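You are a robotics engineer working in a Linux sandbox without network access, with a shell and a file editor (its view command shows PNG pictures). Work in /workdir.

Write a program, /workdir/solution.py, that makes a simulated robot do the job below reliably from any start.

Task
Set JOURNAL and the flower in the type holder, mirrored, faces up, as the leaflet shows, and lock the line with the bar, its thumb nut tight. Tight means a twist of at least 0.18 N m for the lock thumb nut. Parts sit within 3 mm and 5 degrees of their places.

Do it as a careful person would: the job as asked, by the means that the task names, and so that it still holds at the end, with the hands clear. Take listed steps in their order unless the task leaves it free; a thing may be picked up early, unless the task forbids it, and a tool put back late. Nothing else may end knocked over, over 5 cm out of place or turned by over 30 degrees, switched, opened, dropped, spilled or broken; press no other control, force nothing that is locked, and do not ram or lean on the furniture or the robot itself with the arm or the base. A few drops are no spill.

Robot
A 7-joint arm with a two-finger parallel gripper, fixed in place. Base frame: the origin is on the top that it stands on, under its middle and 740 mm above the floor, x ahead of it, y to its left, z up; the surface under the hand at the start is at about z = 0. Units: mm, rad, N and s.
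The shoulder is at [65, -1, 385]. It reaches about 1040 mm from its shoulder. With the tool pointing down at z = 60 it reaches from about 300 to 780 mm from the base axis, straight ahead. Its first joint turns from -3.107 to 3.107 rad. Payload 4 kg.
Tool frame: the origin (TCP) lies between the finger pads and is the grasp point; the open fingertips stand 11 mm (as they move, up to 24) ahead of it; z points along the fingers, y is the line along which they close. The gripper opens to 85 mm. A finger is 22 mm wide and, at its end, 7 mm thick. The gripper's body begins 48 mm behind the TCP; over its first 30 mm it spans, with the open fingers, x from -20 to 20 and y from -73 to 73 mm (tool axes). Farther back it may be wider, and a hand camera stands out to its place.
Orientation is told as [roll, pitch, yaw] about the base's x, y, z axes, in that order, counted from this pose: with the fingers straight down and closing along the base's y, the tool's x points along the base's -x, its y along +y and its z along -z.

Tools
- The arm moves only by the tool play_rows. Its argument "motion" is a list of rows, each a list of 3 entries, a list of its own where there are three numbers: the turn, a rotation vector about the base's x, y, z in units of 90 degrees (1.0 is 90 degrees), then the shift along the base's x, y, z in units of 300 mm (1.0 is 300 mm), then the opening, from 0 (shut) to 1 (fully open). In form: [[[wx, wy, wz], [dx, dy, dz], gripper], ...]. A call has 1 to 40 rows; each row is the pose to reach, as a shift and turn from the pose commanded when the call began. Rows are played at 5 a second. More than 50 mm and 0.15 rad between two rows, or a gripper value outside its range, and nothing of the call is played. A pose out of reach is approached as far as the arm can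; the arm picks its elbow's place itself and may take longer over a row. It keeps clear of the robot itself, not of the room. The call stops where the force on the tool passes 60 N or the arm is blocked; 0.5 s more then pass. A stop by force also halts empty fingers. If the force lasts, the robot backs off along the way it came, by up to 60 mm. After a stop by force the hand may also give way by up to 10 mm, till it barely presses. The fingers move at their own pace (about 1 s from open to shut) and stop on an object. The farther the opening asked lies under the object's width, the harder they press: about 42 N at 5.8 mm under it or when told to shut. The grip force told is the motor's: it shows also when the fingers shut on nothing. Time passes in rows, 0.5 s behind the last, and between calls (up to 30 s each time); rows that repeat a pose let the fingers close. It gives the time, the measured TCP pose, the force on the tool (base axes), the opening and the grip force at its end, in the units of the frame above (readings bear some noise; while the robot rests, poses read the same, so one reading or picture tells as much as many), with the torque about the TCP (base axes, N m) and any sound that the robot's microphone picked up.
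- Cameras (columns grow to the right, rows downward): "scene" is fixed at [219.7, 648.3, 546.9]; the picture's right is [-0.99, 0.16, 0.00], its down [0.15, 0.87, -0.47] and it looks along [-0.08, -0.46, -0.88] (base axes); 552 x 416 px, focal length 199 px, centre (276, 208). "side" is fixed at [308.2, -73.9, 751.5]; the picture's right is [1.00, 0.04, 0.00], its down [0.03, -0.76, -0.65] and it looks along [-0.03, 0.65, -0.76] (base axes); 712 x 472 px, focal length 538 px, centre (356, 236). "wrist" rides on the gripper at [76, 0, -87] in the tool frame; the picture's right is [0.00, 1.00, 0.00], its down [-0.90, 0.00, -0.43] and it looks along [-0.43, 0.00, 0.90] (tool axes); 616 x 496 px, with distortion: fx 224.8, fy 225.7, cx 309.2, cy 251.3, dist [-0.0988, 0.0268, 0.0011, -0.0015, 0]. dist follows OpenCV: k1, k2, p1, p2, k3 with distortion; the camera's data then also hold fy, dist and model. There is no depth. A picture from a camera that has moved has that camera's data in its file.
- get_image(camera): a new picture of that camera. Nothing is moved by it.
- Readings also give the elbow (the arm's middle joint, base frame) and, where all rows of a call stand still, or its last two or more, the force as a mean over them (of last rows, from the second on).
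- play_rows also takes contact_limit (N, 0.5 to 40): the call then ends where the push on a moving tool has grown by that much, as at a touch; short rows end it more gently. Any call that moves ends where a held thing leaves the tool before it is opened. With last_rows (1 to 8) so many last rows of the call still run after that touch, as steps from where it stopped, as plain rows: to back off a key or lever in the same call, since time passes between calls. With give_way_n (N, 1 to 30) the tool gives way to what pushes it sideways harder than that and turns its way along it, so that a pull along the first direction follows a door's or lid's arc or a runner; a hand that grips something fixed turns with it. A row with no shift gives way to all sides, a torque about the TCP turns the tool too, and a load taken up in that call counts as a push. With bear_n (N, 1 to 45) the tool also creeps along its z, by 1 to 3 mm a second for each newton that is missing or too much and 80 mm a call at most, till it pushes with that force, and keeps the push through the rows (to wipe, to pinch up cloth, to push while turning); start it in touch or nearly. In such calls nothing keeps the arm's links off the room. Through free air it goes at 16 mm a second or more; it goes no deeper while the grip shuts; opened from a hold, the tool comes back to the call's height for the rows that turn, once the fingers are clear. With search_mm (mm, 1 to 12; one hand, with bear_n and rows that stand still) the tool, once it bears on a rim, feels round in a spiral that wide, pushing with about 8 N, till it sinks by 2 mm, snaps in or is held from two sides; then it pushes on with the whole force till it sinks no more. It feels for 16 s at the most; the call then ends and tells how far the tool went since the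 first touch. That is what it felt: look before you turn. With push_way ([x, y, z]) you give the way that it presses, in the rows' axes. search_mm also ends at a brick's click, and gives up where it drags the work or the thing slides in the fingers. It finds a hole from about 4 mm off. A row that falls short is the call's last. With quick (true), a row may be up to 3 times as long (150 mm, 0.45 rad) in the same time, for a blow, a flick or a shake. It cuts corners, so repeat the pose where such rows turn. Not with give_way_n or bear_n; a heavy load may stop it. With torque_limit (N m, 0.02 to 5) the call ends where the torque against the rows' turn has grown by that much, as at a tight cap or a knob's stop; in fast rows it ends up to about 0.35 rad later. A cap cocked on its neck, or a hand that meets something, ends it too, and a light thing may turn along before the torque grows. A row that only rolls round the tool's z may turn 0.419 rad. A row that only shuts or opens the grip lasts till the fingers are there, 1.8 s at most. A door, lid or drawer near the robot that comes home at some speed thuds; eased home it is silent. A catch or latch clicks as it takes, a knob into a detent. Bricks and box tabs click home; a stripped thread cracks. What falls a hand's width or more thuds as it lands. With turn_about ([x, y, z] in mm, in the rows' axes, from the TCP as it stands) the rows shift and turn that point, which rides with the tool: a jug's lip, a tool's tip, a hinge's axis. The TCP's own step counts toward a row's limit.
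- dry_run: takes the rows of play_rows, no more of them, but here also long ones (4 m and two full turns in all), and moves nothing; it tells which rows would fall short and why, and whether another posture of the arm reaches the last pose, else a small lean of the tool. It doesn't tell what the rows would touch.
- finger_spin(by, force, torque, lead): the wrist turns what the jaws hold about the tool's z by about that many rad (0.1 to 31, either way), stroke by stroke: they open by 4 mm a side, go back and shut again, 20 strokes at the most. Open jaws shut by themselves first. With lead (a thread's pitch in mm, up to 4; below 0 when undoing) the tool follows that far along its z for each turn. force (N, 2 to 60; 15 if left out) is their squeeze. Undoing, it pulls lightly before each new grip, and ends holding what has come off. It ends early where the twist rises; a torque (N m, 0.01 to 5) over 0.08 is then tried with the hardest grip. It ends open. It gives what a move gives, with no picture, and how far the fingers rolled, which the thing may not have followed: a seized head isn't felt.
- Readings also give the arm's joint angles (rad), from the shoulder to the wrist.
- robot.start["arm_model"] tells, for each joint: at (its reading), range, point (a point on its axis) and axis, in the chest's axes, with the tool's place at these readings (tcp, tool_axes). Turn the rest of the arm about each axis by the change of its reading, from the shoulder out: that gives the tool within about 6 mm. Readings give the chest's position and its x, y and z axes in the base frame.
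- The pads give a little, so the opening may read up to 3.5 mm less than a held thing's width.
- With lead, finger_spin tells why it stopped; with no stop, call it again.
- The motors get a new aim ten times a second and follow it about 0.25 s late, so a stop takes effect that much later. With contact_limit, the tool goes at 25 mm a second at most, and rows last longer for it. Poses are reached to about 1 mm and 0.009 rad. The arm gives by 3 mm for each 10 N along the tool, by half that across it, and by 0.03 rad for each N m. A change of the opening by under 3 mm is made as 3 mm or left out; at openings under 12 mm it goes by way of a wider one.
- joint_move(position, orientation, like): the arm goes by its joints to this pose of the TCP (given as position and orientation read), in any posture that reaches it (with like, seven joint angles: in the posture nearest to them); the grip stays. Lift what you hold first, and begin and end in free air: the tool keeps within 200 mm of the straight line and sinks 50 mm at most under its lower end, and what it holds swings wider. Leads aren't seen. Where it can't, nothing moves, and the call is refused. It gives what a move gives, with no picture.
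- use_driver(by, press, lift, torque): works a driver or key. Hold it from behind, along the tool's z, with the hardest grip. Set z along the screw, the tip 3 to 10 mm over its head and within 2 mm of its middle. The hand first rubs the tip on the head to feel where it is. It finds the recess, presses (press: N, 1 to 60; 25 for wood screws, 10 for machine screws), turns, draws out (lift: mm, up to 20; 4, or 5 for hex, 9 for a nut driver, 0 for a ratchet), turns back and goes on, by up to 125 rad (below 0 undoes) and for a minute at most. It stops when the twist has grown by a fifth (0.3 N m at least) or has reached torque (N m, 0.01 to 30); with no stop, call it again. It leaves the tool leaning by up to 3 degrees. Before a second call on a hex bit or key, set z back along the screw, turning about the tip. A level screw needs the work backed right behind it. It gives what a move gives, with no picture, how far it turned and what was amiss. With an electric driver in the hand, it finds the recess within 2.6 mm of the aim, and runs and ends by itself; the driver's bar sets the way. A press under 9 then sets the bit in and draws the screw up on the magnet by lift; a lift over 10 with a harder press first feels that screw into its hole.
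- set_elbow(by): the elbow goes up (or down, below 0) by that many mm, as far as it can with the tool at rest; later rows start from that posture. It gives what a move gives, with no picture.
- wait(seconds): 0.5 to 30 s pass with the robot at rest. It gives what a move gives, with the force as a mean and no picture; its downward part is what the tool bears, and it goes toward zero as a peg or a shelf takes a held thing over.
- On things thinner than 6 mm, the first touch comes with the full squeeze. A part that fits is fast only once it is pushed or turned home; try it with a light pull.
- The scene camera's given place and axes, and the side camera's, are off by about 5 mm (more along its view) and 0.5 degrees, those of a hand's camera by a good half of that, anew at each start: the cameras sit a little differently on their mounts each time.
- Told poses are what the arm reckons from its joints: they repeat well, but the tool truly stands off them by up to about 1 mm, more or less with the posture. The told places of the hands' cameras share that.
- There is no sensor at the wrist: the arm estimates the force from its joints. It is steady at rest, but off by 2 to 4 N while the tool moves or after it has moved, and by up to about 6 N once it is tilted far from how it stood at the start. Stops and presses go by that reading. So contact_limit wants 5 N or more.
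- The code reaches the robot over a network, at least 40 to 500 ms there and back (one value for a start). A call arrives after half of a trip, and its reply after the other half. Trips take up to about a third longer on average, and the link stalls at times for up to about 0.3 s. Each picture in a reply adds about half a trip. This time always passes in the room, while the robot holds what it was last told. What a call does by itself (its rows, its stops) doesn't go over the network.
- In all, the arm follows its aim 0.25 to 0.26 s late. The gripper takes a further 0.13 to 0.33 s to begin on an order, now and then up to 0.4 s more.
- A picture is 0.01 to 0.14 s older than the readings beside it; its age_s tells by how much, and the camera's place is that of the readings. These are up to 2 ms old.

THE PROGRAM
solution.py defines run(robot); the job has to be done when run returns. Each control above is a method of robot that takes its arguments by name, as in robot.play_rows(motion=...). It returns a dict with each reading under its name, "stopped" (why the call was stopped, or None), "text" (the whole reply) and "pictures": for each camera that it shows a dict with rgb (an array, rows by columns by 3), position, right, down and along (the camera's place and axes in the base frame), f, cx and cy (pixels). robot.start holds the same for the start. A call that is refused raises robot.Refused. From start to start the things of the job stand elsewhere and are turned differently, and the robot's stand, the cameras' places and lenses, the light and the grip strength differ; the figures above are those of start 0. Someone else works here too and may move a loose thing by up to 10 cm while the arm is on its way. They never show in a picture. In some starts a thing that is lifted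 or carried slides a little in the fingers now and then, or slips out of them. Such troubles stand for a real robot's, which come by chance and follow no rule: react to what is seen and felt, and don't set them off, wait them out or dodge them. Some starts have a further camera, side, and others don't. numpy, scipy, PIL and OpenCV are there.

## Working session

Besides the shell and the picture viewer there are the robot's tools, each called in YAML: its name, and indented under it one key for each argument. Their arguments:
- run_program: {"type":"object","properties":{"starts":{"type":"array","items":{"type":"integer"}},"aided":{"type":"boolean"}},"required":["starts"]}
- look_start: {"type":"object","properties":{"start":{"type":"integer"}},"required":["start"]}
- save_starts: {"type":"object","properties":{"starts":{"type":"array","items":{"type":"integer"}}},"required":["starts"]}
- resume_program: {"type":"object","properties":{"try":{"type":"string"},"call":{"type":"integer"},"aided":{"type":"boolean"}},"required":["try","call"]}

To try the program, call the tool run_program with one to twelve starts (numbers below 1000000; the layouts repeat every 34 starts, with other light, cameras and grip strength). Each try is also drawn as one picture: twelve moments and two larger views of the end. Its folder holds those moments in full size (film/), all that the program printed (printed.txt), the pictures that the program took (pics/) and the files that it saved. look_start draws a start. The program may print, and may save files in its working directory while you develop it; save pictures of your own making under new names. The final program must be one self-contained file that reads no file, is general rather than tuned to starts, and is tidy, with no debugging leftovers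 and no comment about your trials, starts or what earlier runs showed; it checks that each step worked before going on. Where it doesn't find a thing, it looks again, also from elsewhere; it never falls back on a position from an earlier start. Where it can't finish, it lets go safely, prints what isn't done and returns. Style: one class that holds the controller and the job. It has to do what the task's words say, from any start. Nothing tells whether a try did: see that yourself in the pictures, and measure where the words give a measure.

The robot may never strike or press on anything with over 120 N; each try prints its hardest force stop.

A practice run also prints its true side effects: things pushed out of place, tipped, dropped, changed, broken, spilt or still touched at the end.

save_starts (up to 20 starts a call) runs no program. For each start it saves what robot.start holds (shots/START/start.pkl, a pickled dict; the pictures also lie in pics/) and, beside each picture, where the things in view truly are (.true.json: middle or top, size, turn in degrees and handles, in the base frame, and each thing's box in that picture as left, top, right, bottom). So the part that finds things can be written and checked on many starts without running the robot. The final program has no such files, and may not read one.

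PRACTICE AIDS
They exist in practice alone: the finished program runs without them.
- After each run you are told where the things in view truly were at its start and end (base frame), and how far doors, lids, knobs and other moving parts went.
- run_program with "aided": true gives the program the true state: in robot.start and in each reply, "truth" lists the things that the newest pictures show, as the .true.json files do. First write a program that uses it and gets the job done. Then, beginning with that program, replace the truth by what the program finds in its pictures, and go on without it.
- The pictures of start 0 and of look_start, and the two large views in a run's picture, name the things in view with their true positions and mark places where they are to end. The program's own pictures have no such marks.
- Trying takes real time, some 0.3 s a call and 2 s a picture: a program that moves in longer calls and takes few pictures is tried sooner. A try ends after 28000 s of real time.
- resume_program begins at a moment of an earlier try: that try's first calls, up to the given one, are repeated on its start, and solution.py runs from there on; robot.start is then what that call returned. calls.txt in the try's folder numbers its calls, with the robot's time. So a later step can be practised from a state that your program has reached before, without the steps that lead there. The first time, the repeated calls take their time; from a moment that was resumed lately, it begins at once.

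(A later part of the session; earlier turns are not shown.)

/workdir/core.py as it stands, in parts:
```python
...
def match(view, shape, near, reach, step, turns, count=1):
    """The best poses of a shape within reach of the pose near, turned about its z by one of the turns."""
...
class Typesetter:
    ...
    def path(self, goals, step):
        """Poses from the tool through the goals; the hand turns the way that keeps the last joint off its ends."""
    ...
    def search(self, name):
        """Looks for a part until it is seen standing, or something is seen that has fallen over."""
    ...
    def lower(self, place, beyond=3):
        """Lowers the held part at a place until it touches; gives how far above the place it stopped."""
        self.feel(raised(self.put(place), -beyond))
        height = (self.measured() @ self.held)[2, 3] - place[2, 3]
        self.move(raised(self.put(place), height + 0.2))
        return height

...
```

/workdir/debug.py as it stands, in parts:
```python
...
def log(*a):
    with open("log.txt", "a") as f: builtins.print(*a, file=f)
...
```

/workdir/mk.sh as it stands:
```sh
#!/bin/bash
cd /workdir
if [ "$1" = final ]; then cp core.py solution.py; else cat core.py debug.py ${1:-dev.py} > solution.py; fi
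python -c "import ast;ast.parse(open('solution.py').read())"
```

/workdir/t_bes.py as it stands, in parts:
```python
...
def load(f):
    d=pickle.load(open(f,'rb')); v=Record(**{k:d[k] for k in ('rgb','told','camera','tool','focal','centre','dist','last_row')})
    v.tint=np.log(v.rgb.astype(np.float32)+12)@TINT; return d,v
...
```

```bash
cd /workdir && cp core.py core_v10.py; python summ.py 049 | cut -c1-250; awk '/===== nut/{f=1} f' runs/049_start168/log.txt | head -42 | cut -c1-250
```

```text
049_start166 bar:p[-19.4]d5 nut:p[-0.5]!iSp[-4.8]ttttttttttttttTT | END [] cpu 6 
049_start167 bar:p[-19.9]d4 nut:p!iSp[-10.9]g[0.1]pg[0.6]pg[-1.7]iSp[-5.0]ttttttttttttttTtT | END [] cpu 9 
049_start168 bar:p[-19.8]d7 nut:pg[0.6]pg[-0.3]iSpg[-1.9]iSp!iSp!iiiiid1 | END ['nut'] cpu 28 
049_start169 bar:p(-0.38,2.94)[-19.4] nut:pR[-0.2]p[-4.7]ttttttttttttttTT | END [] cpu 5 
049_start170 bar:pgp[-20.4]d3 nut:p!iSpg[-0.5]iSp[-4.9]ttttttttttttttTT | END [] cpu 9 
049_start172 bar:p[-20.0]d10 nut:p!iSxp?iSp[-11.2]g[-0.0]pg[-0.5]pg[0.3]iSpg[-2.0]iSp[-4.8]ttttttttttttttTtTd1 | END [] cpu 13 
049_start173 bar:p[-19.0] nut:pg[-0.1]iSp[-0.2]!iSp[-5.6]ttttttttttttttTT | END [] cpu 8 
049_start174 bar:p[-19.9] nut:p!iSp[-10.9]g[-0.6]pg[0.9]pg[-2.3]iSp[0.1][-4.5]ttttttttttttttTtTd1 | END [] cpu 10 
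049_start175 bar:iSp[-20.5] nut:p!iSp[-11.1]g[-0.0]pg[0.1]pg[-0.2]iSpg[-0.8]iSp[-4.8]ttttttttttttttTtTd1 | END [] cpu 13 
049_start176 bar:p!iSp[-20.0]d4 nut:iiSp[-0.3]!iScp[-5.0]ttttttttttttttTtTd1 | END [] cpu 11 
===== nut
   PLAN nut (0.0 0.0 26.6|90.0 t0.0) fits
39 54s  travel<st [316.9, 109.3, 101.3] e[ 0.4  0.6 -0.3] F [-0.1, 1.8, 0.8] o 42.3 0.0 j -0.0 0.0 0.1 j7 1.1 el [292.  91. 724.] 
40 pic 10 sight<st
   SIGHT nut True [0.85] (-129.4 -73.4 0.0|0.1 t0.0) TRUE (-130.4 -73.3 0.0|-38.9 t0.0) tilt 0
   PLAN ('overturned nut', (24.5, 24.5, 12)) (-0.0 -16.2 23.8|90.0 t60.2) fits
42 59s  travel<st [315.4, 39.6, 39.4] e[-0.6  0.4 -0. ] F [1.0, 1.8, 3.6] o 39.5 0.0 j -0.7 0.1 0.6 j7 2.3 el [ 185. -400.  423.] 
43 61s  feel<pick [315.9, 82.0, 43.4] e[-0.1 -0.  -0.3] F [1.8, 0.7, 3.0] o 39.5 0.1 j -0.7 0.1 0.4 j7 2.3 el [ 211. -392.  412.] 
44 64s  feel<pick [316.0, 117.2, 24.0] e[0.  0.5 0.2] F [1.9, 0.5, 3.2] o 39.5 0.2 j -0.7 0.1 0.3 j7 2.3 el [ 238. -381.  378.] 
45 66s  set_grip<pick [316.1, 117.0, 24.0] e[0.1 0.3 0.2] F [2.1, 0.2, 3.4] o 24.5 37.3 j -0.7 0.1 0.3 j7 2.3 el [ 238. -381.  378.] 
   FREE_SPOT (-8.5 -133.0 12.3|-74.9 t90.0) (459.8 79.3 28.5|15.0 t29.8)
47 71s  carry<put_down [459.9, 79.4, 42.0] e[ 0.1  0.1 -0.5] F [-1.7, -0.4, 0.7] o 24.5 37.8 j 0.8 -0.7 1.3 j7 0.6 el [388. 236. 502.] 
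48 74s  feel<lower [460.4, 79.4, 29.1] e[ 0.6  0.1 12.6] F [-2.7, 0.5, 1.8] o 24.5 37.6 j 0.8 -0.7 1.3 j7 0.6 el [392. 235. 494.] ["stopped in row 7: the force on the tool changed by as much as was asked; the commanded pose now lies on the row's line
49 75s  lower<put_down [459.4, 78.9, 29.1] e[-0.4 -0.4 -0.2] F [-1.8, 1.0, 0.9] o 24.5 37.7 j 0.8 -0.7 1.3 j7 0.6 el [392. 233. 495.] 
   LOWER 0.6
50 76s  set_grip<let_go [459.4, 78.9, 29.0] e[-0.4 -0.4 -0.3] F [-2.0, 1.1, 0.7] o 33.9 0.1 j 0.8 -0.7 1.3 j7 0.6 el [392. 233. 495.] 
51 78s  let_go<put_down [471.2, 82.6, 101.5] e[-0.6  0.1  0.5] F [0.1, 0.6, 0.4] o 33.9 0.1 j 0.9 -0.7 1.4 j7 0.6 el [378. 229. 539.] 
   PLAN ('nut', (12, 24.5, 24.5)) (0.0 0.0 31.1|180.0 t0.0) STAGE
53 80s  travel<st [417.8, 67.8, 106.3] e[-0.7 -0.5  0.2] F [1.3, 0.2, -1.0] o 39.9 0.0 j 0.8 -1.1 0.7 j7 1.1 el [293. 208. 667.] 
54 82s  feel<pick [442.1, 74.9, 71.0] e[-0.5  0.2 -0.1] F [-1.3, 2.5, 0.5] o 39.9 0.1 j 0.8 -1.1 0.6 j7 1.1 el [323. 213. 636.] 
55 85s  feel<pick [442.3, 75.0, 30.6] e[-0.3  0.3 -0.5] F [1.0, -0.4, 1.7] o 39.9 0.1 j 0.7 -1.3 0.6 j7 1.2 el [348. 211. 607.] 
56 87s  set_grip<pick [442.3, 75.1, 30.7] e[-0.3  0.4 -0.4] F [1.0, -0.4, 1.9] o 24.1 38.2 j 0.7 -1.3 0.6 j7 1.2 el [348. 211. 607.] 
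   FREE_SPOT (-0.3 -136.2 0.0|-119.9 t0.0) (445.0 70.0 31.1|60.0 t0.0)
58 90s  carry<put_down [444.9, 69.8, 45.4] e[-0.1 -0.2  0.3] F [-0.7, -1.0, -1.0] o 24.1 37.6 j 0.6 -1.1 0.5 j7 1.9 el [349. 177. 634.] 
59 92s  feel<lower [445.0, 69.7, 30.8] e[ 0.  -0.3 11.7] F [-1.1, -1.0, 0.4] o 24.1 37.5 j 0.5 -1.1 0.5 j7 1.9 el [359. 173. 625.] ["stopped in row 7: the force on the tool changed by as much as was asked; the commanded pose now lies on the row's lin
60 93s  lower<put_down [444.6, 70.9, 30.9] e[-0.4  0.9 -0.1] F [-1.4, -1.5, -1.5] o 24.1 37.3 j 0.5 -1.2 0.4 j7 2.0 el [359. 170. 627.] 
   LOWER -0.3
61 94s  set_grip<let_go [444.7, 70.9, 30.9] e[-0.3  0.9 -0.1] F [-1.2, -1.6, -1.6] o 33.9 0.0 j 0.5 -1.2 0.4 j7 2.0 el [359. 170. 627.] 
62 96s  let_go<put_down [444.3, 70.5, 105.9] e[-0.7  0.5 -0.1] F [-2.4, 0.2, 0.3] o 33.9 0.0 j 0.7 -0.9 0.6 j7 1.8 el [305. 182. 675.] 
64 98s  travel<search [409.8, 63.6, 180.2] e[-0.8 -0.1  0.2] F [-2.1, -1.7, 0.0] o 33.9 0.1 j 1.1 -0.9 0.8 j7 0.9 el [234. 215. 702.] 
65 pic 11 search
   SUSPECTS (-0.3 -136.2 0.0|0.1 t0.0) 0.89 (-1.8 -136.2 0.0|0.1 t0.0) 0.65
67 101s  travel<inspect [370.2, 56.2, 104.9] e[-0.  -0.2 -0.1] F [-0.5, 0.0, -0.1] o 33.9 0.1 j 0.8 -1.2 0.6 j7 1.2 el [283. 203. 679.] 
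68 pic 12 inspect<search
70 104s  travel<end_views [460.9, 217.6, 95.0] e[0.4 0.7 0. ] F [-1.0, -1.3, 0.0] o 33.9 0.0 j 1.0 -1.1 0.9 j7 -0.1 el [231. 324. 592.] 
71 pic 13 end_views<inspect
73 107s  travel<end_views [325.1, -16.9, 95.4] e[-0.4  0.   0.4] F [1.2, -0.7, -0.2] o 33.9 0.1 j 0.8 -1.5 0.6 j7 1.1 el [329. 142. 676.] 
74 pic 14 end_views<inspect
   INSPECT True [0.63, 0.63, 0.54, 0.54] ('nut', (12, 24.5, 24.5)) ('(-0.4 -135.9 0.0|60.3 t0.0)', 'TRUE lock thumb nut(-0.3 -135.2 -6.0|-29.9 t0.0) tilt 90 top 30.0')
   SEARCH nut None missing ['J', 'O', 'U', 'R', 'N', 'A', 'L', 'D', 'E', 'T', 'flower', 'nut'] ('nut', (12, 24.5, 24.5))
75 111s  travel<unwind [359.4, 160.3, 319.7] e[-0.4 -0.1 -0.3] F [0.1, -0.6, 0.5] o 33.9 0.1 j 1.4 -0.5 1.1 j7 0.1 el [ 76. 185. 762.] 
76 115s joint_move unwind<_run_code [359.6, 160.5, 320.3]  F [-0.8, -0.1, -0.8] o 33.9 0.0 j 0.1 -0.0 1.0 j7 0.0 el [126.  35. 799.] 
```

```bash
cd /workdir && awk '/===== nut/{f=1} f' runs/049_start168/log.txt | sed -n 43,110p | grep -v " pic \|end_views" | cut -c1-230
```

```text
   PLAN ('nut', (12, 24.5, 24.5)) (1.9 0.0 31.9|0.0 t0.0) fits
78 118s  travel<st [433.3, 49.6, 106.2] e[-0.1 -0.6 -0.7] F [-2.3, 0.3, 0.9] o 39.9 0.1 j -0.0 0.1 0.4 j7 0.9 el [326.  23. 710.] 
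79 120s  feel<pick [445.6, 72.1, 71.8] e[-0.2  0.2 -0.1] F [0.0, -0.5, 0.2] o 39.9 0.1 j -0.0 0.1 0.3 j7 0.8 el [355.  45. 681.] 
80 123s  feel<pick [446.1, 71.9, 31.7] e[ 0.3 -0.  -0.2] F [0.0, -0.7, 0.5] o 39.9 0.0 j -0.0 0.1 0.2 j7 0.8 el [384.  51. 649.] 
81 125s  set_grip<pick [446.0, 71.9, 31.7] e[ 0.2 -0.  -0.2] F [0.2, -0.7, 0.6] o 24.1 37.8 j -0.0 0.1 0.2 j7 0.8 el [384.  51. 649.] 
   FREE_SPOT (-1.5 -138.2 4.8|60.1 t52.7) (431.7 47.0 25.6|60.0 t52.7)
83 128s  carry<put_down [432.1, 47.3, 39.5] e[ 0.4  0.3 -0.1] F [0.9, 1.7, -0.5] o 24.1 37.7 j -0.8 0.8 -0.1 j7 1.2 el [ 206. -393.  418.] 
84 130s  feel<lower [432.1, 47.2, 23.6] e[ 0.4  0.2 10. ] F [1.7, 0.9, 1.7] o 24.1 38.1 j -0.7 0.8 -0.1 j7 1.3 el [ 207. -394.  402.] ["stopped in row 8: the force on the tool changed by as much as was asked; the commanded pose no
85 131s  lower<put_down [430.9, 46.7, 23.8] e[-0.8 -0.3 -0.1] F [0.8, -0.5, 0.6] o 24.1 38.0 j -0.7 0.8 -0.1 j7 1.3 el [ 209. -393.  406.] 
   LOWER -1.9
86 133s  set_grip<let_go [430.9, 46.8, 23.8] e[-0.8 -0.2 -0.1] F [0.9, -0.2, 0.3] o 33.9 0.0 j -0.7 0.8 -0.1 j7 1.3 el [ 209. -393.  406.] 
87 134s  let_go<put_down [421.2, 29.7, 88.4] e[-0.6 -0.1 -0.6] F [1.5, 0.4, 0.3] o 33.9 0.0 j -0.9 0.7 0.0 j7 1.2 el [ 166. -400.  462.] 
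89 138s  travel<search [409.0, 62.2, 179.7] e[-0.4  0.3 -0.3] F [-0.3, 0.4, -0.1] o 33.9 0.1 j 0.3 -0.3 0.6 j7 0.3 el [244.  76. 756.] 
   SUSPECTS (-10.4 -151.7 0.0|0.1 t0.0) 0.95 (-8.9 -151.1 0.0|0.1 t0.0) 0.82
92 140s  travel<inspect [358.9, 43.0, 105.1] e[-0.7 -0.5  0.1] F [-0.4, 0.6, -0.1] o 33.9 0.0 j 0.1 -0.4 0.2 j7 0.4 el [304.  55. 723.] 
   INSPECT True [0.94, 0.94, 0.77, 0.76] None None
   SEARCH nut (-9.6 -151.7 0.0|179.9 t0.0) missing ['J', 'O', 'U', 'R', 'N', 'A', 'L', 'D', 'E', 'T', 'flower'] None
100 154s  travel<unwind [360.3, 159.5, 319.8] e[ 0.5 -0.9 -0.2] F [0.1, 0.8, 0.3] o 33.9 0.0 j 1.1 -0.3 1.1 j7 -1.7 el [ 92. 118. 788.] 
   PLAN nut (0.0 0.0 26.6|-165.0 t0.0) fits
102 158s  travel<st [411.7, 48.4, 101.2] e[ 0.2  0.3 -0.4] F [0.1, -0.7, -1.1] o 39.9 0.1 j 0.2 -0.4 0.3 j7 0.5 el [318.  65. 710.] 
   SIGHT nut True [0.96] (-9.6 -151.6 0.0|179.9 t0.0) TRUE (-10.3 -151.2 0.0|-73.9 t0.0) tilt 0
104 162s  feel<pick [435.8, 54.4, 66.9] e[ 0.2 -0.1  0.3] F [1.5, -0.7, 0.6] o 39.9 0.0 j 0.2 -0.4 0.3 j7 0.5 el [352.  73. 679.] 
105 164s  feel<pick [435.2, 54.8, 27.0] e[-0.4  0.3  0.4] F [0.7, -0.7, 2.3] o 39.9 0.1 j 0.1 -0.4 0.2 j7 0.5 el [383.  66. 646.] 
106 166s  set_grip<pick [435.2, 54.8, 27.1] e[-0.4  0.3  0.5] F [0.8, -0.6, 2.5] o 24.8 38.4 j 0.1 -0.4 0.2 j7 0.5 el [383.  66. 646.] 
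107 171s  carry<hd [369.1, 292.6, 40.4] e[-0.4 -0.3 -0.2] F [0.9, -1.0, -0.4] o 24.8 37.9 j -0.1 0.1 0.3 j7 1.1 el [310. 213. 648.] 
108 173s  hd<st [371.1, 282.4, 40.8] e[0.2 0.2 0.1] F [0.6, -0.2, 2.4] o 24.8 37.9 j -0.7 0.5 -0.1 j7 1.5 el [ 443. -113.  518.] 
109 175s  hd<st [370.9, 282.4, 40.6] e[ 0.   0.2 -0.1] F [0.6, 0.0, 2.8] o 42.7 0.0 j -0.7 0.5 -0.1 j7 1.5 el [ 443. -113.  518.] 
110 176s  hd<st [373.2, 262.7, 63.1] e[-0.3 -0.4 -0.5] F [-0.4, 0.9, 2.6] o 42.7 0.1 j -0.8 0.5 0.0 j7 1.5 el [ 427. -140.  537.] 
111 179s  travel<hd [369.2, 331.0, 87.9] e[-0.3  0.1  0.9] F [-0.5, -1.0, 1.0] o 0.0 26.6 j -0.6 0.8 0.7 j7 1.6 el [364. 135. 643.] 
112 180s  hd<st [369.7, 331.0, 27.4] e[0.2 0.1 0.4] F [0.0, 0.3, 0.3] o 0.0 26.8 j -0.5 0.9 0.5 j7 1.5 el [378. 166. 605.] 
113 184s  feel<hd [369.7, 276.6, 27.9] e[0.2 3.3 0.9] F [0.0, 6.6, -0.7] o 0.0 27.3 j -0.4 1.0 0.4 j7 1.5 el [379. 140. 621.] 
114 185s  hd<st [369.2, 287.9, 27.0] e[-0.3 -0.4  0. ] F [0.3, 0.1, -0.4] o 0.0 27.5 j -0.4 1.0 0.5 j7 1.5 el [379. 146. 617.] 
115 186s  hd<st [369.2, 287.8, 97.7] e[-0.3 -0.5  0.7] F [-0.2, -0.8, 1.3] o 0.0 27.4 j -0.6 0.8 0.6 j7 1.6 el [360. 103. 661.] 
FAKE beside nut (-76.1 34.6 0.0|90.0 t0.0) topple True
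117 191s  travel<search [366.3, 262.8, 180.1] e[-0.1 -0.   0.1] F [0.7, -2.3, -0.5] o 0.0 26.9 j -0.1 0.1 0.6 j7 -0.1 el [238. 129. 744.] 
   SUSPECTS (-73.5 47.8 0.0|0.1 t0.0) 0.89 (-72.0 47.3 0.0|0.1 t0.0) 0.75 (-75.3 209.8 0.0|0.1 t0.0) 0.62
120 194s  travel<inspect [312.6, 206.1, 105.4] e[-0.5 -0.   0.4] F [-0.4, 0.8, -0.3] o 0.0 26.5 j -0.0 0.1 0.2 j7 -0.1 el [265. 150. 720.] 
   INSPECT True [0.87, 0.87, 0.66, 0.65] None None
   SEARCH nut (-72.6 47.0 0.0|-179.8 t0.0) missing ['J', 'O', 'U', 'R', 'N', 'A', 'L', 'D', 'E', 'T', 'flower'] None
128 dry would fall short: row 24, 25, 26 (row 24: joint 7 at its end (1 is at the shoulder); short by 1.0 mm and 1.012 rad; another posture of the arm reaches the last pose)
   PLAN nut (0.0 0.0 26.6|90.0 t0.0) fits
130 207s  travel<st [372.8, 278.0, 101.4] e[-0.1 -0.3 -0.2] F [-0.7, 0.3, 0.0] o 39.9 0.1 j 0.5 -0.7 0.6 j7 -1.6 el [207. 264. 678.] 
   SIGHT nut True [0.87] (-72.7 47.6 0.0|-179.8 t0.0) TRUE (-73.5 46.7 0.0|45.1 t0.0) tilt 0
132 210s  feel<pick [372.6, 253.6, 66.6] e[-0.2 -0.3 -0. ] F [-0.4, -0.4, 0.6] o 39.9 0.1 j 0.4 -0.8 0.4 j7 -1.5 el [242. 258. 662.] 
133 212s  feel<pick [372.7, 254.1, 26.6] e[-0.1  0.2 -0. ] F [0.5, 0.8, 1.7] o 39.9 0.1 j 0.3 -0.9 0.3 j7 -1.4 el [273. 263. 635.] 
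134 214s  set_grip<pick [372.7, 254.2, 26.8] e[-0.1  0.3  0.2] F [0.7, 0.9, 2.1] o 24.1 37.5 j 0.3 -0.9 0.3 j7 -1.4 el [273. 263. 635.] 
135 220s  carry<carry_beside [375.2, 268.2, 67.5] e[-0.1 -0.1 -0.1] F [-0.1, -0.5, -2.2] o 24.1 37.6 j -0.3 0.6 0.4 j7 0.6 el [339. 146. 664.] 
136 222s  carry<onto_stud [375.7, 208.4, 96.6] e[0.4 2.1 2. ] F [1.1, 0.5, -0.8] o 0.0 22.0 j -0.3 0.6 0.4 j7 0.7 el [329.  92. 695.] ['stopped in row 5: the held thing left the tool; the commanded pose is now the measured one']
138 225s  travel<search [346.3, 189.0, 179.9] e[-0.2 -0.2 -0.1] F [0.7, -1.4, -1.0] o 0.0 30.8 j -0.1 0.1 0.5 j7 -0.1 el [228.  85. 761.] ['heard: thud, thud']
   SUSPECTS (-64.1 212.2 0.0|0.1 t0.0) 0.67 (-62.6 221.2 0.0|0.1 t0.0) 0.63 (-382.1 186.8 0.0|0.1 t0.0) 0.62
141 228s  travel<inspect [335.3, 358.2, 104.9] e[-0.1  0.  -0.1] F [-0.2, -0.1, 0.3] o 0.0 30.4 j -0.1 0.2 0.5 j7 -0.2 el [263. 214. 684.] 
   INSPECT False [0.42, 0.4, 0.31, 0.31] None None
```

```bash
cd /workdir && cat > t_slip.py <<'E'
import glob,re,pickle,numpy as np,os
TN = {n: 'letter %s type' % n.lower() for n in 'JOURNALDET'}; TN.update(flower='flower type', bar='lock bar', nut='lock thumb nut')
for d in sorted(glob.glob('runs/0[2-9]*')):
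    if not os.path.exists(d+'/log.txt'): continue
    L=open(d+'/log.txt').read().split('\n'); part=None; pic=0; prev=None; since=0
    for i,l in enumerate(L):
        if l.startswith('====='): part=l.split()[1]
        m=re.match(r'\d+ pic (\d+)',l)
        if m: pic=int(m[1])
        if 'set_grip<pick' in l: t0=float(l.split()[1][:-1]); g=l.split(' o ')[1].split()[:2]
        if 'left the tool' in l:
            p=np.array(eval(re.search(r'\[.*?\]',l)[0])); q=None
            for k in range(pic+1,pic+12):
                f=d+'/v%03d.pkl'%k
                if os.path.exists(f):
                    t=[t for t in pickle.load(open(f,'rb')).get('truth') or [] if t['name']==TN[part]]
                    if t: q=t[0]; break
            print(d[5:],part,l.split()[2][:22],'z%.0f'%p[2],'dt %.0f'%(float(l.split()[1][:-1])-t0),g,re.search(r'row \d+',l)[0],q and 'moved %.0f z %.0f tilt %s'%(np.linalg.norm(np.array(q['centre'][:2])-p[:2]),q['centre'][2],q['tilt']))
E
python t_slip.py
```

```text
020_start111 N travel<carry z88 dt 2 ['17.2', '20.7'] row 4 moved 40 z 17 tilt 0
020_start111 bar travel<carry z102 dt 1 ['17.2', '19.6'] row 5 moved 30 z 5 tilt 0
020_start119 A travel<carry z58 dt 2 ['16.8', '26.1'] row 5 moved 55 z 17 tilt 0
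020_start122 R travel<carry z98 dt 4 ['16.8', '21.1'] row 15 moved 16 z 12 tilt 0
020_start122 L travel<carry z58 dt 2 ['16.8', '20.8'] row 5 moved 72 z 11 tilt 90
021_start125 J travel<ftravel z77 dt 1 ['16.7', '34.0'] row 5 moved 35 z 17 tilt 0
021_start125 O travel<ftravel z76 dt 2 ['16.7', '33.5'] row 5 moved 47 z 17 tilt 0
021_start125 O travel<ftravel z110 dt 4 ['16.7', '33.1'] row 6 moved 45 z 12 tilt 0
021_start125 O travel<ftravel z76 dt 2 ['16.5', '34.1'] row 4 moved 38 z 12 tilt 0
021_start125 A travel<ftravel z75 dt 3 ['16.7', '33.8'] row 12 moved 41 z 12 tilt 0
021_start126 R travel<ftravel z88 dt 1 ['17.3', '42.9'] row 5 moved 42 z 17 tilt 0
021_start126 N travel<ftravel z58 dt 3 ['17.3', '43.2'] row 10 moved 11 z 9 tilt 90
021_start126 A travel<ftravel z53 dt 5 ['17.3', '42.4'] row 23 moved 5 z 12 tilt 0
023_start8 nut carry<onto_stud z97 dt 2 ['24.8', '33.7'] row 6 moved 101 z 6 tilt 180
024_start133 R carry<set_type z75 dt 1 ['16.8', '35.7'] row 5 None
024_start133 bar carry<onto_stud z102 dt 1 ['16.8', '35.5'] row 4 None
024_start133 nut carry<put_down z88 dt 2 ['24.4', '35.7'] row 4 None
024_start133 nut carry<onto_stud z96 dt 2 ['24.1', '35.8'] row 4 None
024_start133 nut carry<put_down z44 dt 1 ['24.4', '35.6'] row 5 None
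024_start136 L carry<set_type z75 dt 3 ['16.8', '39.0'] row 12 None
024_start136 bar carry<put_down z82 dt 2 ['59.8', '38.5'] row 3 None
025_start133 nut carry<put_down z89 dt 2 ['24.4', '36.0'] row 4 moved 21 z 6 tilt 0
026_start136 bar carry<onto_stud z93 dt 2 ['16.8', '38.5'] row 4 moved 11 z 5 tilt 0
027_start141 bar carry<onto_stud z98 dt 1 ['16.8', '22.8'] row 4 moved 9 z 5 tilt 0
027_start141 bar carry<onto_stud z98 dt 2 ['16.8', '22.6'] row 5 moved 63 z 5 tilt 180
031_start122 nut carry<onto_stud z96 dt 3 ['24.8', '21.2'] row 13 moved 108 z 6 tilt 180
034_start149 bar carry<onto_stud z100 dt 3 ['17.2', '38.2'] row 10 None
035_start152 N carry<put_down z41 dt 2 ['15.6', '34.7'] row 4 moved 7 z 8 tilt 90
037_start144 A carry<set_type z62 dt 3 ['16.6', '32.8'] row 12 moved 1 z 12 tilt 0
037_start144 L carry<put_down z45 dt 2 ['17.3', '32.6'] row 4 moved 11 z 6 tilt 90
037_start147 N carry<set_type z76 dt 2 ['16.8', '37.1'] row 5 moved 45 z 17 tilt 0
037_start147 N carry<put_down z45 dt 2 ['16.8', '36.7'] row 3 moved 19 z 8 tilt 90
037_start147 flower carry<set_type z62 dt 1 ['17.2', '36.5'] row 5 moved 49 z 10 tilt 90
037_start148 R carry<set_type z76 dt 1 ['16.8', '30.1'] row 5 moved 52 z 12 tilt 90
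037_start149 R carry<set_type z61 dt 5 ['17.2', '39.0'] row 21 moved 4 z 12 tilt 0
037_start149 A carry<set_type z75 dt 3 ['16.9', '38.8'] row 14 moved 64 z 12 tilt 0
037_start149 flower carry<set_type z62 dt 2 ['16.9', '38.8'] row 5 moved 54 z 12 tilt 0
037_start149 flower carry<set_type z62 dt 2 ['16.9', '39.1'] row 8 moved 47 z 12 tilt 0
037_start149 bar carry<onto_stud z102 dt 1 ['16.9', '38.9'] row 4 moved 19 z 5 tilt 180
037_start149 nut carry<put_down z38 dt 3 ['23.9', '39.0'] row 9 moved 79 z 6 tilt 0
037_start152 R carry<set_type z62 dt 2 ['17.2', '34.8'] row 6 moved 4 z 7 tilt 90
038_start155 U carry<carry_beside z74 dt 3 ['17.2', '37.1'] row 13 None
038_start155 flower carry<carry_beside z74 dt 2 ['16.8', '37.1'] row 6 None
038_start159 R carry<set_type z98 dt 6 ['17.2', '40.0'] row 4 None
038_start159 bar carry<carry_beside z53 dt 1 ['16.8', '40.4'] row 4 None
038_start159 nut carry<carry_beside z65 dt 3 ['24.8', '39.5'] row 9 None
038_start161 L carry<carry_beside z76 dt 2 ['16.8', '42.8'] row 5 None
038_start161 flower carry<carry_beside z76 dt 2 ['16.8', '43.1'] row 6 None
038_start162 nut carry<carry_beside z37 dt 3 ['24.5', '41.3'] row 12 None
043_start148 U carry<put_down z42 dt 2 ['14.7', '29.7'] row 6 moved 44 z 9 tilt 90
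043_start154 O carry<carry_beside z74 dt 2 ['17.1', '19.6'] row 7 moved 63 z 17 tilt 0
043_start154 O carry<carry_beside z62 dt 2 ['16.5', '19.4'] row 9 moved 5 z 8 tilt 90
043_start154 N carry<put_down z53 dt 3 ['23.1', '19.5'] row 8 moved 106 z 12 tilt 0
043_start154 N carry<carry_beside z62 dt 2 ['16.8', '19.6'] row 9 moved 47 z 8 tilt 90
043_start154 bar carry<carry_beside z62 dt 2 ['16.8', '19.4'] row 6 moved 29 z 5 tilt 0
043_start154 nut carry<onto_stud z97 dt 3 ['24.9', '19.6'] row 4 moved 69 z 6 tilt 0
043_start157 N carry<carry_beside z74 dt 2 ['16.7', '30.8'] row 8 moved 48 z 17 tilt 64
043_start157 nut carry<carry_beside z64 dt 2 ['24.5', '30.3'] row 4 moved 18 z 6 tilt 0
043_start157 nut carry<carry_beside z65 dt 1 ['24.1', '30.9'] row 6 moved 12 z 6 tilt 0
043_start159 O carry<carry_beside z76 dt 1 ['16.8', '40.1'] row 4 moved 51 z 17 tilt 0
043_start159 flower carry<carry_beside z62 dt 3 ['16.8', '39.7'] row 7 moved 27 z 10 tilt 90
043_start161 L carry<carry_beside z62 dt 2 ['16.8', '42.6'] row 6 moved 42 z 6 tilt 90
043_start161 bar carry<carry_beside z66 dt 1 ['16.8', '42.6'] row 4 moved 25 z 5 tilt 0
043_start164 U carry<carry_beside z62 dt 3 ['16.7', '28.7'] row 8 moved 15 z 12 tilt 0
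043_start164 R carry<carry_beside z75 dt 3 ['17.3', '29.2'] row 13 moved 83 z 7 tilt 90
043_start164 R carry<put_down z41 dt 2 ['23.2', '29.0'] row 7 moved 3 z 7 tilt 90
043_start164 R carry<carry_beside z62 dt 2 ['17.3', '28.8'] row 7 moved 49 z 12 tilt 0
043_start164 nut carry<put_down z39 dt 4 ['24.8', '28.3'] row 10 moved 78 z 6 tilt 0
045_start171 R carry<carry_beside z75 dt 3 ['17.1', '21.0'] row 10 moved 51 z 18 tilt 35
048_start168 bar carry<put_down z38 dt 2 ['59.8', '36.7'] row 8 moved 3 z 5 tilt 180
048_start168 nut travel<search z166 dt 8 ['24.8', '37.6'] row 4 moved 182 z 12 tilt 90
048_start171 bar carry<put_down z37 dt 5 ['60.0', '21.1'] row 25 moved 4 z 5 tilt 0
049_start168 nut carry<onto_stud z97 dt 8 ['24.1', '37.5'] row 5 moved 1128 z -727 tilt 90
049_start176 bar carry<carry_beside z62 dt 7 ['16.8', '21.7'] row 28 moved 10 z 5 tilt 0
```

```bash
cd /workdir && (echo "DROPS=['nut']; ONLY=['bar','nut']; CHANCE=1; TIMES=2; NEAR=38; TILT=0.15; SEED=5"; cat dev_drops.py; echo "LIMIT=600") > dev.py; ./mk.sh
```

```text
(no output)
```

run_program:
  starts: [142,143,144,145,146,147,150,151]
  aided: true

```text
start 142: the program ran to its end; ended at 764 s after 336 calls; force stops 0; side effects: none; picture: runs/050_start142/film.png
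truly, at the start (base frame, mm): letter j type middle [749.0, 215.0, 17.0], turned -17.0 degrees; letter o type middle [691.0, 183.0, 17.0], turned -17.0 degrees; letter u type middle [633.0, 150.0, 17.0], turned -17.0 degrees; letter r type middle [735.0, 169.0, 17.0], turned -17.0 degrees; letter n type middle [647.0, 196.0, 17.0], turned -17.0 degrees; letter a type middle [617.0, 256.0, 17.0], turned -17.0 degrees; letter l type middle [603.0, 210.0, 17.0], turned -17.0 degrees; flower type middle [677.0, 137.0, 17.0], turned -17.0 degrees; lock bar middle [375.0, 395.0, 5.0], turned 135.0 degrees; lock thumb nut middle [171.0, 206.0, 6.0], turned -169.0 degrees; letter t type middle [589.0, 164.0, 17.0], turned -17.0 degrees; type case middle [669.0, 189.0, 6.0], turned -17.0 degrees; letter d type middle [661.0, 242.0, 17.0], turned -17.0 degrees; letter e type middle [705.0, 228.0, 17.0], turned -17.0 degrees
truly, at the end (base frame, mm): letter j type middle [749.0, 215.0, 17.0], turned -17.0 degrees; letter o type middle [691.0, 183.0, 17.0], turned -17.0 degrees; letter u type middle [633.0, 150.0, 17.0], turned -17.0 degrees; letter r type middle [735.0, 169.0, 17.0], turned -17.0 degrees; letter n type middle [647.0, 196.0, 17.0], turned -17.0 degrees; letter a type middle [617.0, 256.0, 17.0], turned -17.0 degrees; letter l type middle [603.0, 210.0, 17.0], turned -17.0 degrees; flower type middle [677.0, 137.0, 17.0], turned -17.0 degrees; lock bar middle [334.0, 206.0, 44.0], turned 0.0 degrees; lock thumb nut middle [325.0, 206.0, 55.0], turned 156.0 degrees; letter t type middle [589.0, 164.0, 17.0], turned -17.0 degrees; leaflet middle [400.0, 548.0, 133.0], turned -3.0 degrees; letter d type middle [661.0, 242.0, 17.0], turned -17.0 degrees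; type case middle [669.0, 189.0, 6.0], turned -17.0 degrees; foil proof board middle [40.0, 436.0, 2.0], turned 6.0 degrees; letter e type middle [705.0, 228.0, 17.0], turned -17.0 degrees

start 143: the program ran to its end; ended at 558 s after 184 calls; force stops 0; side effects: none; picture: runs/050_start143/film.png
truly, at the start (base frame, mm): letter j type middle [776.0, 307.0, 17.0], turned 5.0 degrees; letter o type middle [734.0, 256.0, 17.0], turned 5.0 degrees; letter u type middle [692.0, 204.0, 17.0], turned 5.0 degrees; letter r type middle [780.0, 259.0, 17.0], turned 5.0 degrees; letter n type middle [688.0, 252.0, 17.0], turned 5.0 degrees; letter a type middle [639.0, 296.0, 17.0], turned 5.0 degrees; letter l type middle [643.0, 248.0, 17.0], turned 5.0 degrees; flower type middle [738.0, 208.0, 17.0], turned 5.0 degrees; lock bar middle [194.0, 326.0, 5.0], turned -140.0 degrees; lock thumb nut middle [420.0, 180.0, 6.0], turned 142.0 degrees; letter t type middle [647.0, 200.0, 17.0], turned 5.0 degrees
truly, at the end (base frame, mm): letter j type middle [776.0, 307.0, 17.0], turned 5.0 degrees; letter o type middle [734.0, 256.0, 17.0], turned 5.0 degrees; letter u type middle [692.0, 204.0, 17.0], turned 5.0 degrees; letter r type middle [780.0, 259.0, 17.0], turned 5.0 degrees; letter n type middle [688.0, 252.0, 17.0], turned 5.0 degrees; letter a type middle [639.0, 296.0, 17.0], turned 5.0 degrees; letter l type middle [643.0, 248.0, 17.0], turned 5.0 degrees; flower type middle [738.0, 208.0, 17.0], turned 5.0 degrees; lock bar middle [385.0, 256.0, 44.0], turned 0.0 degrees; lock thumb nut middle [375.0, 256.0, 55.0], turned -97.0 degrees; letter t type middle [647.0, 200.0, 17.0], turned 5.0 degrees; leaflet middle [574.0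, 535.0, 133.0], turned 15.0 degrees; letter d type middle [685.0, 300.0, 17.0], turned 5.0 degrees; type case middle [711.0, 254.0, 6.0], turned 5.0 degrees; letter e type middle [730.0, 304.0, 17.0], turned 5.0 degrees; foil proof board middle [90.0, 486.0, 2.0], turned 6.0 degrees

start 144: the program ran to its end; ended at 778 s after 325 calls; force stops 0; side effects: none; picture: runs/050_start144/film.png
truly, at the start (base frame, mm): letter j type middle [748.0, 303.0, 17.0], turned -15.0 degrees; letter o type middle [691.0, 269.0, 17.0], turned -15.0 degrees; letter u type middle [634.0, 234.0, 17.0], turned -15.0 degrees; letter r type middle [736.0, 256.0, 17.0], turned -15.0 degrees; letter n type middle [647.0, 281.0, 17.0], turned -15.0 degrees; letter a type middle [615.0, 339.0, 17.0], turned -15.0 degrees; letter l type middle [603.0, 293.0, 17.0], turned -15.0 degrees; flower type middle [679.0, 222.0, 17.0], turned -15.0 degrees; lock bar middle [419.0, 329.0, 5.0], turned -170.0 degrees; lock thumb nut middle [346.0, 36.0, 6.0], turned -93.0 degrees; leaflet middle [390.0, 531.0, 133.0], turned -4.0 degrees; foil proof board middle [40.0, 436.0, 2.0], turned 6.0 degrees
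truly, at the end (base frame, mm): letter j type middle [748.0, 303.0, 17.0], turned -15.0 degrees; letter o type middle [691.0, 269.0, 17.0], turned -15.0 degrees; letter u type middle [634.0, 234.0, 17.0], turned -15.0 degrees; letter r type middle [736.0, 256.0, 17.0], turned -15.0 degrees; letter n type middle [647.0, 281.0, 17.0], turned -15.0 degrees; letter a type middle [615.0, 339.0, 17.0], turned -15.0 degrees; letter l type middle [603.0, 293.0, 17.0], turned -15.0 degrees; flower type middle [679.0, 222.0, 17.0], turned -15.0 degrees; lock bar middle [334.0, 206.0, 44.0], turned 0.0 degrees; lock thumb nut middle [325.0, 206.0, 55.0], turned 99.0 degrees; letter t type middle [590.0, 247.0, 17.0], turned -15.0 degrees; leaflet middle [390.0, 531.0, 133.0], turned -4.0 degrees; letter d type middle [660.0, 327.0, 17.0], turned -15.0 degrees; type case middle [669.0, 275.0, 6.0], turned -15.0 degrees; foil proof board middle [40.0, 436.0, 2.0], turned 6.0 degrees; letter e type middle [704.0, 315.0, 17.0], turned -15.0 degrees

start 145: the program ran to its end; ended at 160 s after 143 calls; force stops 0; side effects: hw lock nut on the floor; picture: runs/050_start145/film.png
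truly, at the start (base frame, mm): letter j type middle [698.0, 342.0, 17.0], turned 34.0 degrees; letter o type middle [687.0, 277.0, 17.0], turned 34.0 degrees; letter u type middle [675.0, 211.0, 17.0], turned 34.0 degrees; letter r type middle [725.0, 302.0, 17.0], turned 34.0 degrees; letter n type middle [648.0, 251.0, 17.0], turned 34.0 degrees; letter a type middle [583.0, 266.0, 17.0], turned 34.0 degrees; letter l type middle [610.0, 226.0, 17.0], turned 34.0 degrees; flower type middle [713.0, 237.0, 17.0], turned 34.0 degrees; lock bar middle [408.0, 336.0, 5.0], turned 9.0 degrees; lock thumb nut middle [371.0, 112.0, 6.0], turned 67.0 degrees
truly, at the end (base frame, mm): letter j type middle [698.0, 342.0, 17.0], turned 34.0 degrees; letter o type middle [687.0, 277.0, 17.0], turned 34.0 degrees; letter u type middle [675.0, 211.0, 17.0], turned 34.0 degrees; letter r type middle [725.0, 302.0, 17.0], turned 34.0 degrees; letter n type middle [648.0, 251.0, 17.0], turned 34.0 degrees; letter a type middle [583.0, 266.0, 17.0], turned 34.0 degrees; letter l type middle [610.0, 226.0, 17.0], turned 34.0 degrees; flower type middle [713.0, 237.0, 17.0], turned 34.0 degrees; lock bar middle [335.0, 256.0, 45.0], turned 0.0 degrees; lock thumb nut middle [-420.0, 441.0, -727.0], turned -1.0 degrees; letter d type middle [622.0, 291.0, 17.0], turned 34.0 degrees; letter t type middle [636.0, 186.0, 17.0], turned 34.0 degrees; letter e type middle [660.0, 317.0, 17.0], turned 34.0 degrees; type case middle [667.0, 264.0, 6.0], turned 34.0 degrees; leaflet middle [378.0, 538.0, 133.0], turned 5.0 degrees
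Stopped: the nut was not found.
Not in place: nut.

start 146: the program ran to its end; ended at 268 s after 191 calls; force stops 0; side effects: hw lock nut on the floor; picture: runs/050_start146/film.png
truly, at the start (base frame, mm): letter j type middle [681.0, 207.0, 17.0], turned 32.0 degrees; letter o type middle [668.0, 142.0, 17.0], turned 32.0 degrees; letter u type middle [654.0, 77.0, 17.0], turned 32.0 degrees; letter r type middle [707.0, 166.0, 17.0], turned 32.0 degrees; letter n type middle [629.0, 118.0, 17.0], turned 32.0 degrees; letter a type middle [564.0, 134.0, 17.0], turned 32.0 degrees; letter l type middle [590.0, 93.0, 17.0], turned 32.0 degrees; flower type middle [693.0, 101.0, 17.0], turned 32.0 degrees; lock bar middle [224.0, 305.0, 5.0], turned -141.0 degrees; lock thumb nut middle [530.0, 346.0, 6.0], turned -4.0 degrees; leaflet middle [528.0, 558.0, 133.0], turned -12.0 degrees; letter d type middle [603.0, 158.0, 17.0], turned 32.0 degrees; letter e type middle [642.0, 183.0, 17.0], turned 32.0 degrees; foil proof board middle [90.0, 486.0, 2.0], turned 6.0 degrees; type case middle [648.0, 130.0, 6.0], turned 32.0 degrees
truly, at the end (base frame, mm): letter j type middle [681.0, 207.0, 17.0], turned 32.0 degrees; letter o type middle [668.0, 142.0, 17.0], turned 32.0 degrees; letter u type middle [654.0, 77.0, 17.0], turned 32.0 degrees; letter r type middle [707.0, 166.0, 17.0], turned 32.0 degrees; letter n type middle [629.0, 118.0, 17.0], turned 32.0 degrees; letter a type middle [564.0, 134.0, 17.0], turned 32.0 degrees; letter l type middle [590.0, 93.0, 17.0], turned 32.0 degrees; flower type middle [693.0, 101.0, 17.0], turned 32.0 degrees; lock bar middle [385.0, 256.0, 45.0], turned 0.0 degrees; lock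 thumb nut middle [-373.0, 606.0, -727.0], turned 163.0 degrees; letter d type middle [603.0, 158.0, 17.0], turned 32.0 degrees; letter e type middle [642.0, 183.0, 17.0], turned 32.0 degrees; type case middle [648.0, 130.0, 6.0], turned 32.0 degrees; letter t type middle [615.0, 52.0, 17.0], turned 32.0 degrees; leaflet middle [530.0, 562.0, 133.0], turned -12.0 degrees
Stopped: the nut was not found.
Not in place: nut.

start 147: the program ran to its end; ended at 220 s after 165 calls; force stops 0; side effects: none; picture: runs/050_start147/film.png
truly, at the start (base frame, mm): letter j type middle [509.0, 593.0, 17.0], turned 40.0 degrees; letter o type middle [504.0, 527.0, 17.0], turned 40.0 degrees; letter u type middle [499.0, 460.0, 17.0], turned 40.0 degrees; letter r type middle [539.0, 556.0, 17.0], turned 40.0 degrees; letter n type middle [469.0, 497.0, 17.0], turned 40.0 degrees; letter a type middle [402.0, 505.0, 17.0], turned 40.0 degrees; letter l type middle [433.0, 468.0, 17.0], turned 40.0 degrees; flower type middle [535.0, 490.0, 17.0], turned 40.0 degrees; lock bar middle [359.0, 340.0, 5.0], turned -81.0 degrees; lock thumb nut middle [244.0, 204.0, 6.0], turned -63.0 degrees; leaflet middle [102.0, 517.0, 133.0], turned 34.0 degrees; letter d type middle [438.0, 534.0, 17.0], turned 40.0 degrees; letter t type middle [464.0, 431.0, 17.0], turned 40.0 degrees; letter e type middle [473.0, 564.0, 17.0], turned 40.0 degrees; foil proof board middle [-139.0, 266.0, 2.0], turned 51.0 degrees; type case middle [486.0, 512.0, 6.0], turned 40.0 degrees
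truly, at the end (base frame, mm): letter j type middle [509.0, 593.0, 17.0], turned 40.0 degrees; letter o type middle [504.0, 527.0, 17.0], turned 40.0 degrees; letter u type middle [499.0, 460.0, 17.0], turned 40.0 degrees; letter r type middle [539.0, 556.0, 17.0], turned 40.0 degrees; letter n type middle [469.0, 497.0, 17.0], turned 40.0 degrees; letter a type middle [402.0, 505.0, 17.0], turned 40.0 degrees; letter l type middle [433.0, 468.0, 17.0], turned 40.0 degrees; flower type middle [535.0, 490.0, 17.0], turned 40.0 degrees; lock bar middle [232.0, 311.0, 45.0], turned 45.0 degrees; lock thumb nut middle [113.0, -17.0, 12.0], turned -112.0 degrees; letter t type middle [464.0, 431.0, 17.0], turned 40.0 degrees; letter d type middle [438.0, 534.0, 17.0], turned 40.0 degrees; type case middle [486.0, 512.0, 6.0], turned 40.0 degrees; letter e type middle [473.0, 564.0, 17.0], turned 40.0 degrees; leaflet middle [102.0, 517.0, 133.0], turned 34.0 degrees
Stopped: the nut was not found.
Not in place: nut.

start 150: the program ran to its end; ended at 678 s after 254 calls; force stops 0; side effects: none; picture: runs/050_start150/film.png
truly, at the start (base frame, mm): letter j type middle [417.0, -104.0, 17.0], turned -126.0 degrees; letter o type middle [406.0, -38.0, 17.0], turned -126.0 degrees; letter u type middle [394.0, 27.0, 17.0], turned -126.0 degrees; letter r type middle [378.0, -75.0, 17.0], turned -126.0 degrees; letter n type middle [433.0, -1.0, 17.0], turned -126.0 degrees; letter a type middle [499.0, 7.0, 17.0], turned -126.0 degrees; letter l type middle [460.0, 36.0, 17.0], turned -126.0 degrees; flower type middle [367.0, -10.0, 17.0], turned -126.0 degrees; lock bar middle [581.0, 441.0, 5.0], turned 62.0 degrees; lock thumb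 nut middle [504.0, 255.0, 6.0], turned -47.0 degrees; letter d type middle [471.0, -30.0, 17.0], turned -126.0 degrees; letter e type middle [444.0, -67.0, 17.0], turned -126.0 degrees; letter t type middle [421.0, 64.0, 17.0], turned -126.0 degrees; type case middle [419.0, -20.0, 6.0], turned -126.0 degrees; leaflet middle [821.0, -6.0, 133.0], turned -128.0 degrees
truly, at the end (base frame, mm): letter j type middle [417.0, -104.0, 17.0], turned -126.0 degrees; letter o type middle [406.0, -38.0, 17.0], turned -126.0 degrees; letter u type middle [394.0, 27.0, 17.0], turned -126.0 degrees; letter r type middle [378.0, -75.0, 17.0], turned -126.0 degrees; letter n type middle [433.0, -1.0, 17.0], turned -126.0 degrees; letter a type middle [499.0, 7.0, 17.0], turned -126.0 degrees; letter l type middle [460.0, 36.0, 17.0], turned -126.0 degrees; flower type middle [367.0, -10.0, 17.0], turned -126.0 degrees; lock bar middle [617.0, 254.0, 44.0], turned -135.0 degrees; lock thumb nut middle [623.0, 261.0, 55.0], turned -63.0 degrees; letter t type middle [421.0, 64.0, 17.0], turned -126.0 degrees; leaflet middle [821.0, -6.0, 133.0], turned -128.0 degrees; letter d type middle [471.0, -30.0, 17.0], turned -126.0 degrees; type case middle [419.0, -20.0, 6.0], turned -126.0 degrees; letter e type middle [444.0, -67.0, 17.0], turned -126.0 degrees; foil proof board middle [987.0, 300.0, 2.0], turned -129.0 degrees

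start 151: the program ran to its end; ended at 709 s after 600 calls; force stops 0; side effects: none; picture: runs/050_start151/film.png
truly, at the start (base frame, mm): letter j type middle [614.0, 226.0, 17.0], turned 33.0 degrees; letter o type middle [601.0, 161.0, 17.0], turned 33.0 degrees; letter u type middle [588.0, 96.0, 17.0], turned 33.0 degrees; letter r type middle [639.0, 186.0, 17.0], turned 33.0 degrees; letter n type middle [562.0, 136.0, 17.0], turned 33.0 degrees; letter a type middle [497.0, 152.0, 17.0], turned 33.0 degrees; letter l type middle [523.0, 112.0, 17.0], turned 33.0 degrees; flower type middle [626.0, 121.0, 17.0], turned 33.0 degrees; lock bar middle [343.0, 350.0, 5.0], turned 77.0 degrees; lock thumb nut middle [469.0, 385.0, 6.0], turned 122.0 degrees; letter e type middle [575.0, 202.0, 17.0], turned 33.0 degrees; letter d type middle [536.0, 177.0, 17.0], turned 33.0 degrees; type case middle [581.0, 149.0, 6.0], turned 33.0 degrees; letter t type middle [549.0, 71.0, 17.0], turned 33.0 degrees; leaflet middle [472.0, 550.0, 133.0], turned -2.0 degrees
truly, at the end (base frame, mm): letter j type middle [614.0, 226.0, 17.0], turned 33.0 degrees; letter o type middle [601.0, 161.0, 17.0], turned 33.0 degrees; letter u type middle [588.0, 96.0, 17.0], turned 33.0 degrees; letter r type middle [639.0, 186.0, 17.0], turned 33.0 degrees; letter n type middle [562.0, 136.0, 17.0], turned 33.0 degrees; letter a type middle [497.0, 152.0, 17.0], turned 33.0 degrees; letter l type middle [523.0, 112.0, 17.0], turned 33.0 degrees; flower type middle [626.0, 121.0, 17.0], turned 33.0 degrees; lock bar middle [335.0, 256.0, 45.0], turned 0.0 degrees; lock thumb nut middle [326.0, 285.0, 34.0], turned 173.0 degrees; letter d type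 middle [536.0, 177.0, 17.0], turned 33.0 degrees; letter t type middle [549.0, 71.0, 17.0], turned 33.0 degrees; letter e type middle [575.0, 202.0, 17.0], turned 33.0 degrees; type case middle [581.0, 149.0, 6.0], turned 33.0 degrees; foil proof board middle [40.0, 486.0, 2.0], turned 6.0 degrees; leaflet middle [472.0, 550.0, 133.0], turned -2.0 degrees
CRASH "solution.py", line 672, in play
    self.reading = self.robot.play_rows(motion=self.rows(poses), **options)
                   ~~~~~~~~~~~~~~~~~~~~^^^^^^^^^^^^^^^^^^^^^^^^^^^^^^^^^^^^
  File "solution.py", line 1456, in g
    assert s.n < LIMIT, 'limit'
           ^^^^^^^^^^^
AssertionError: limit
```

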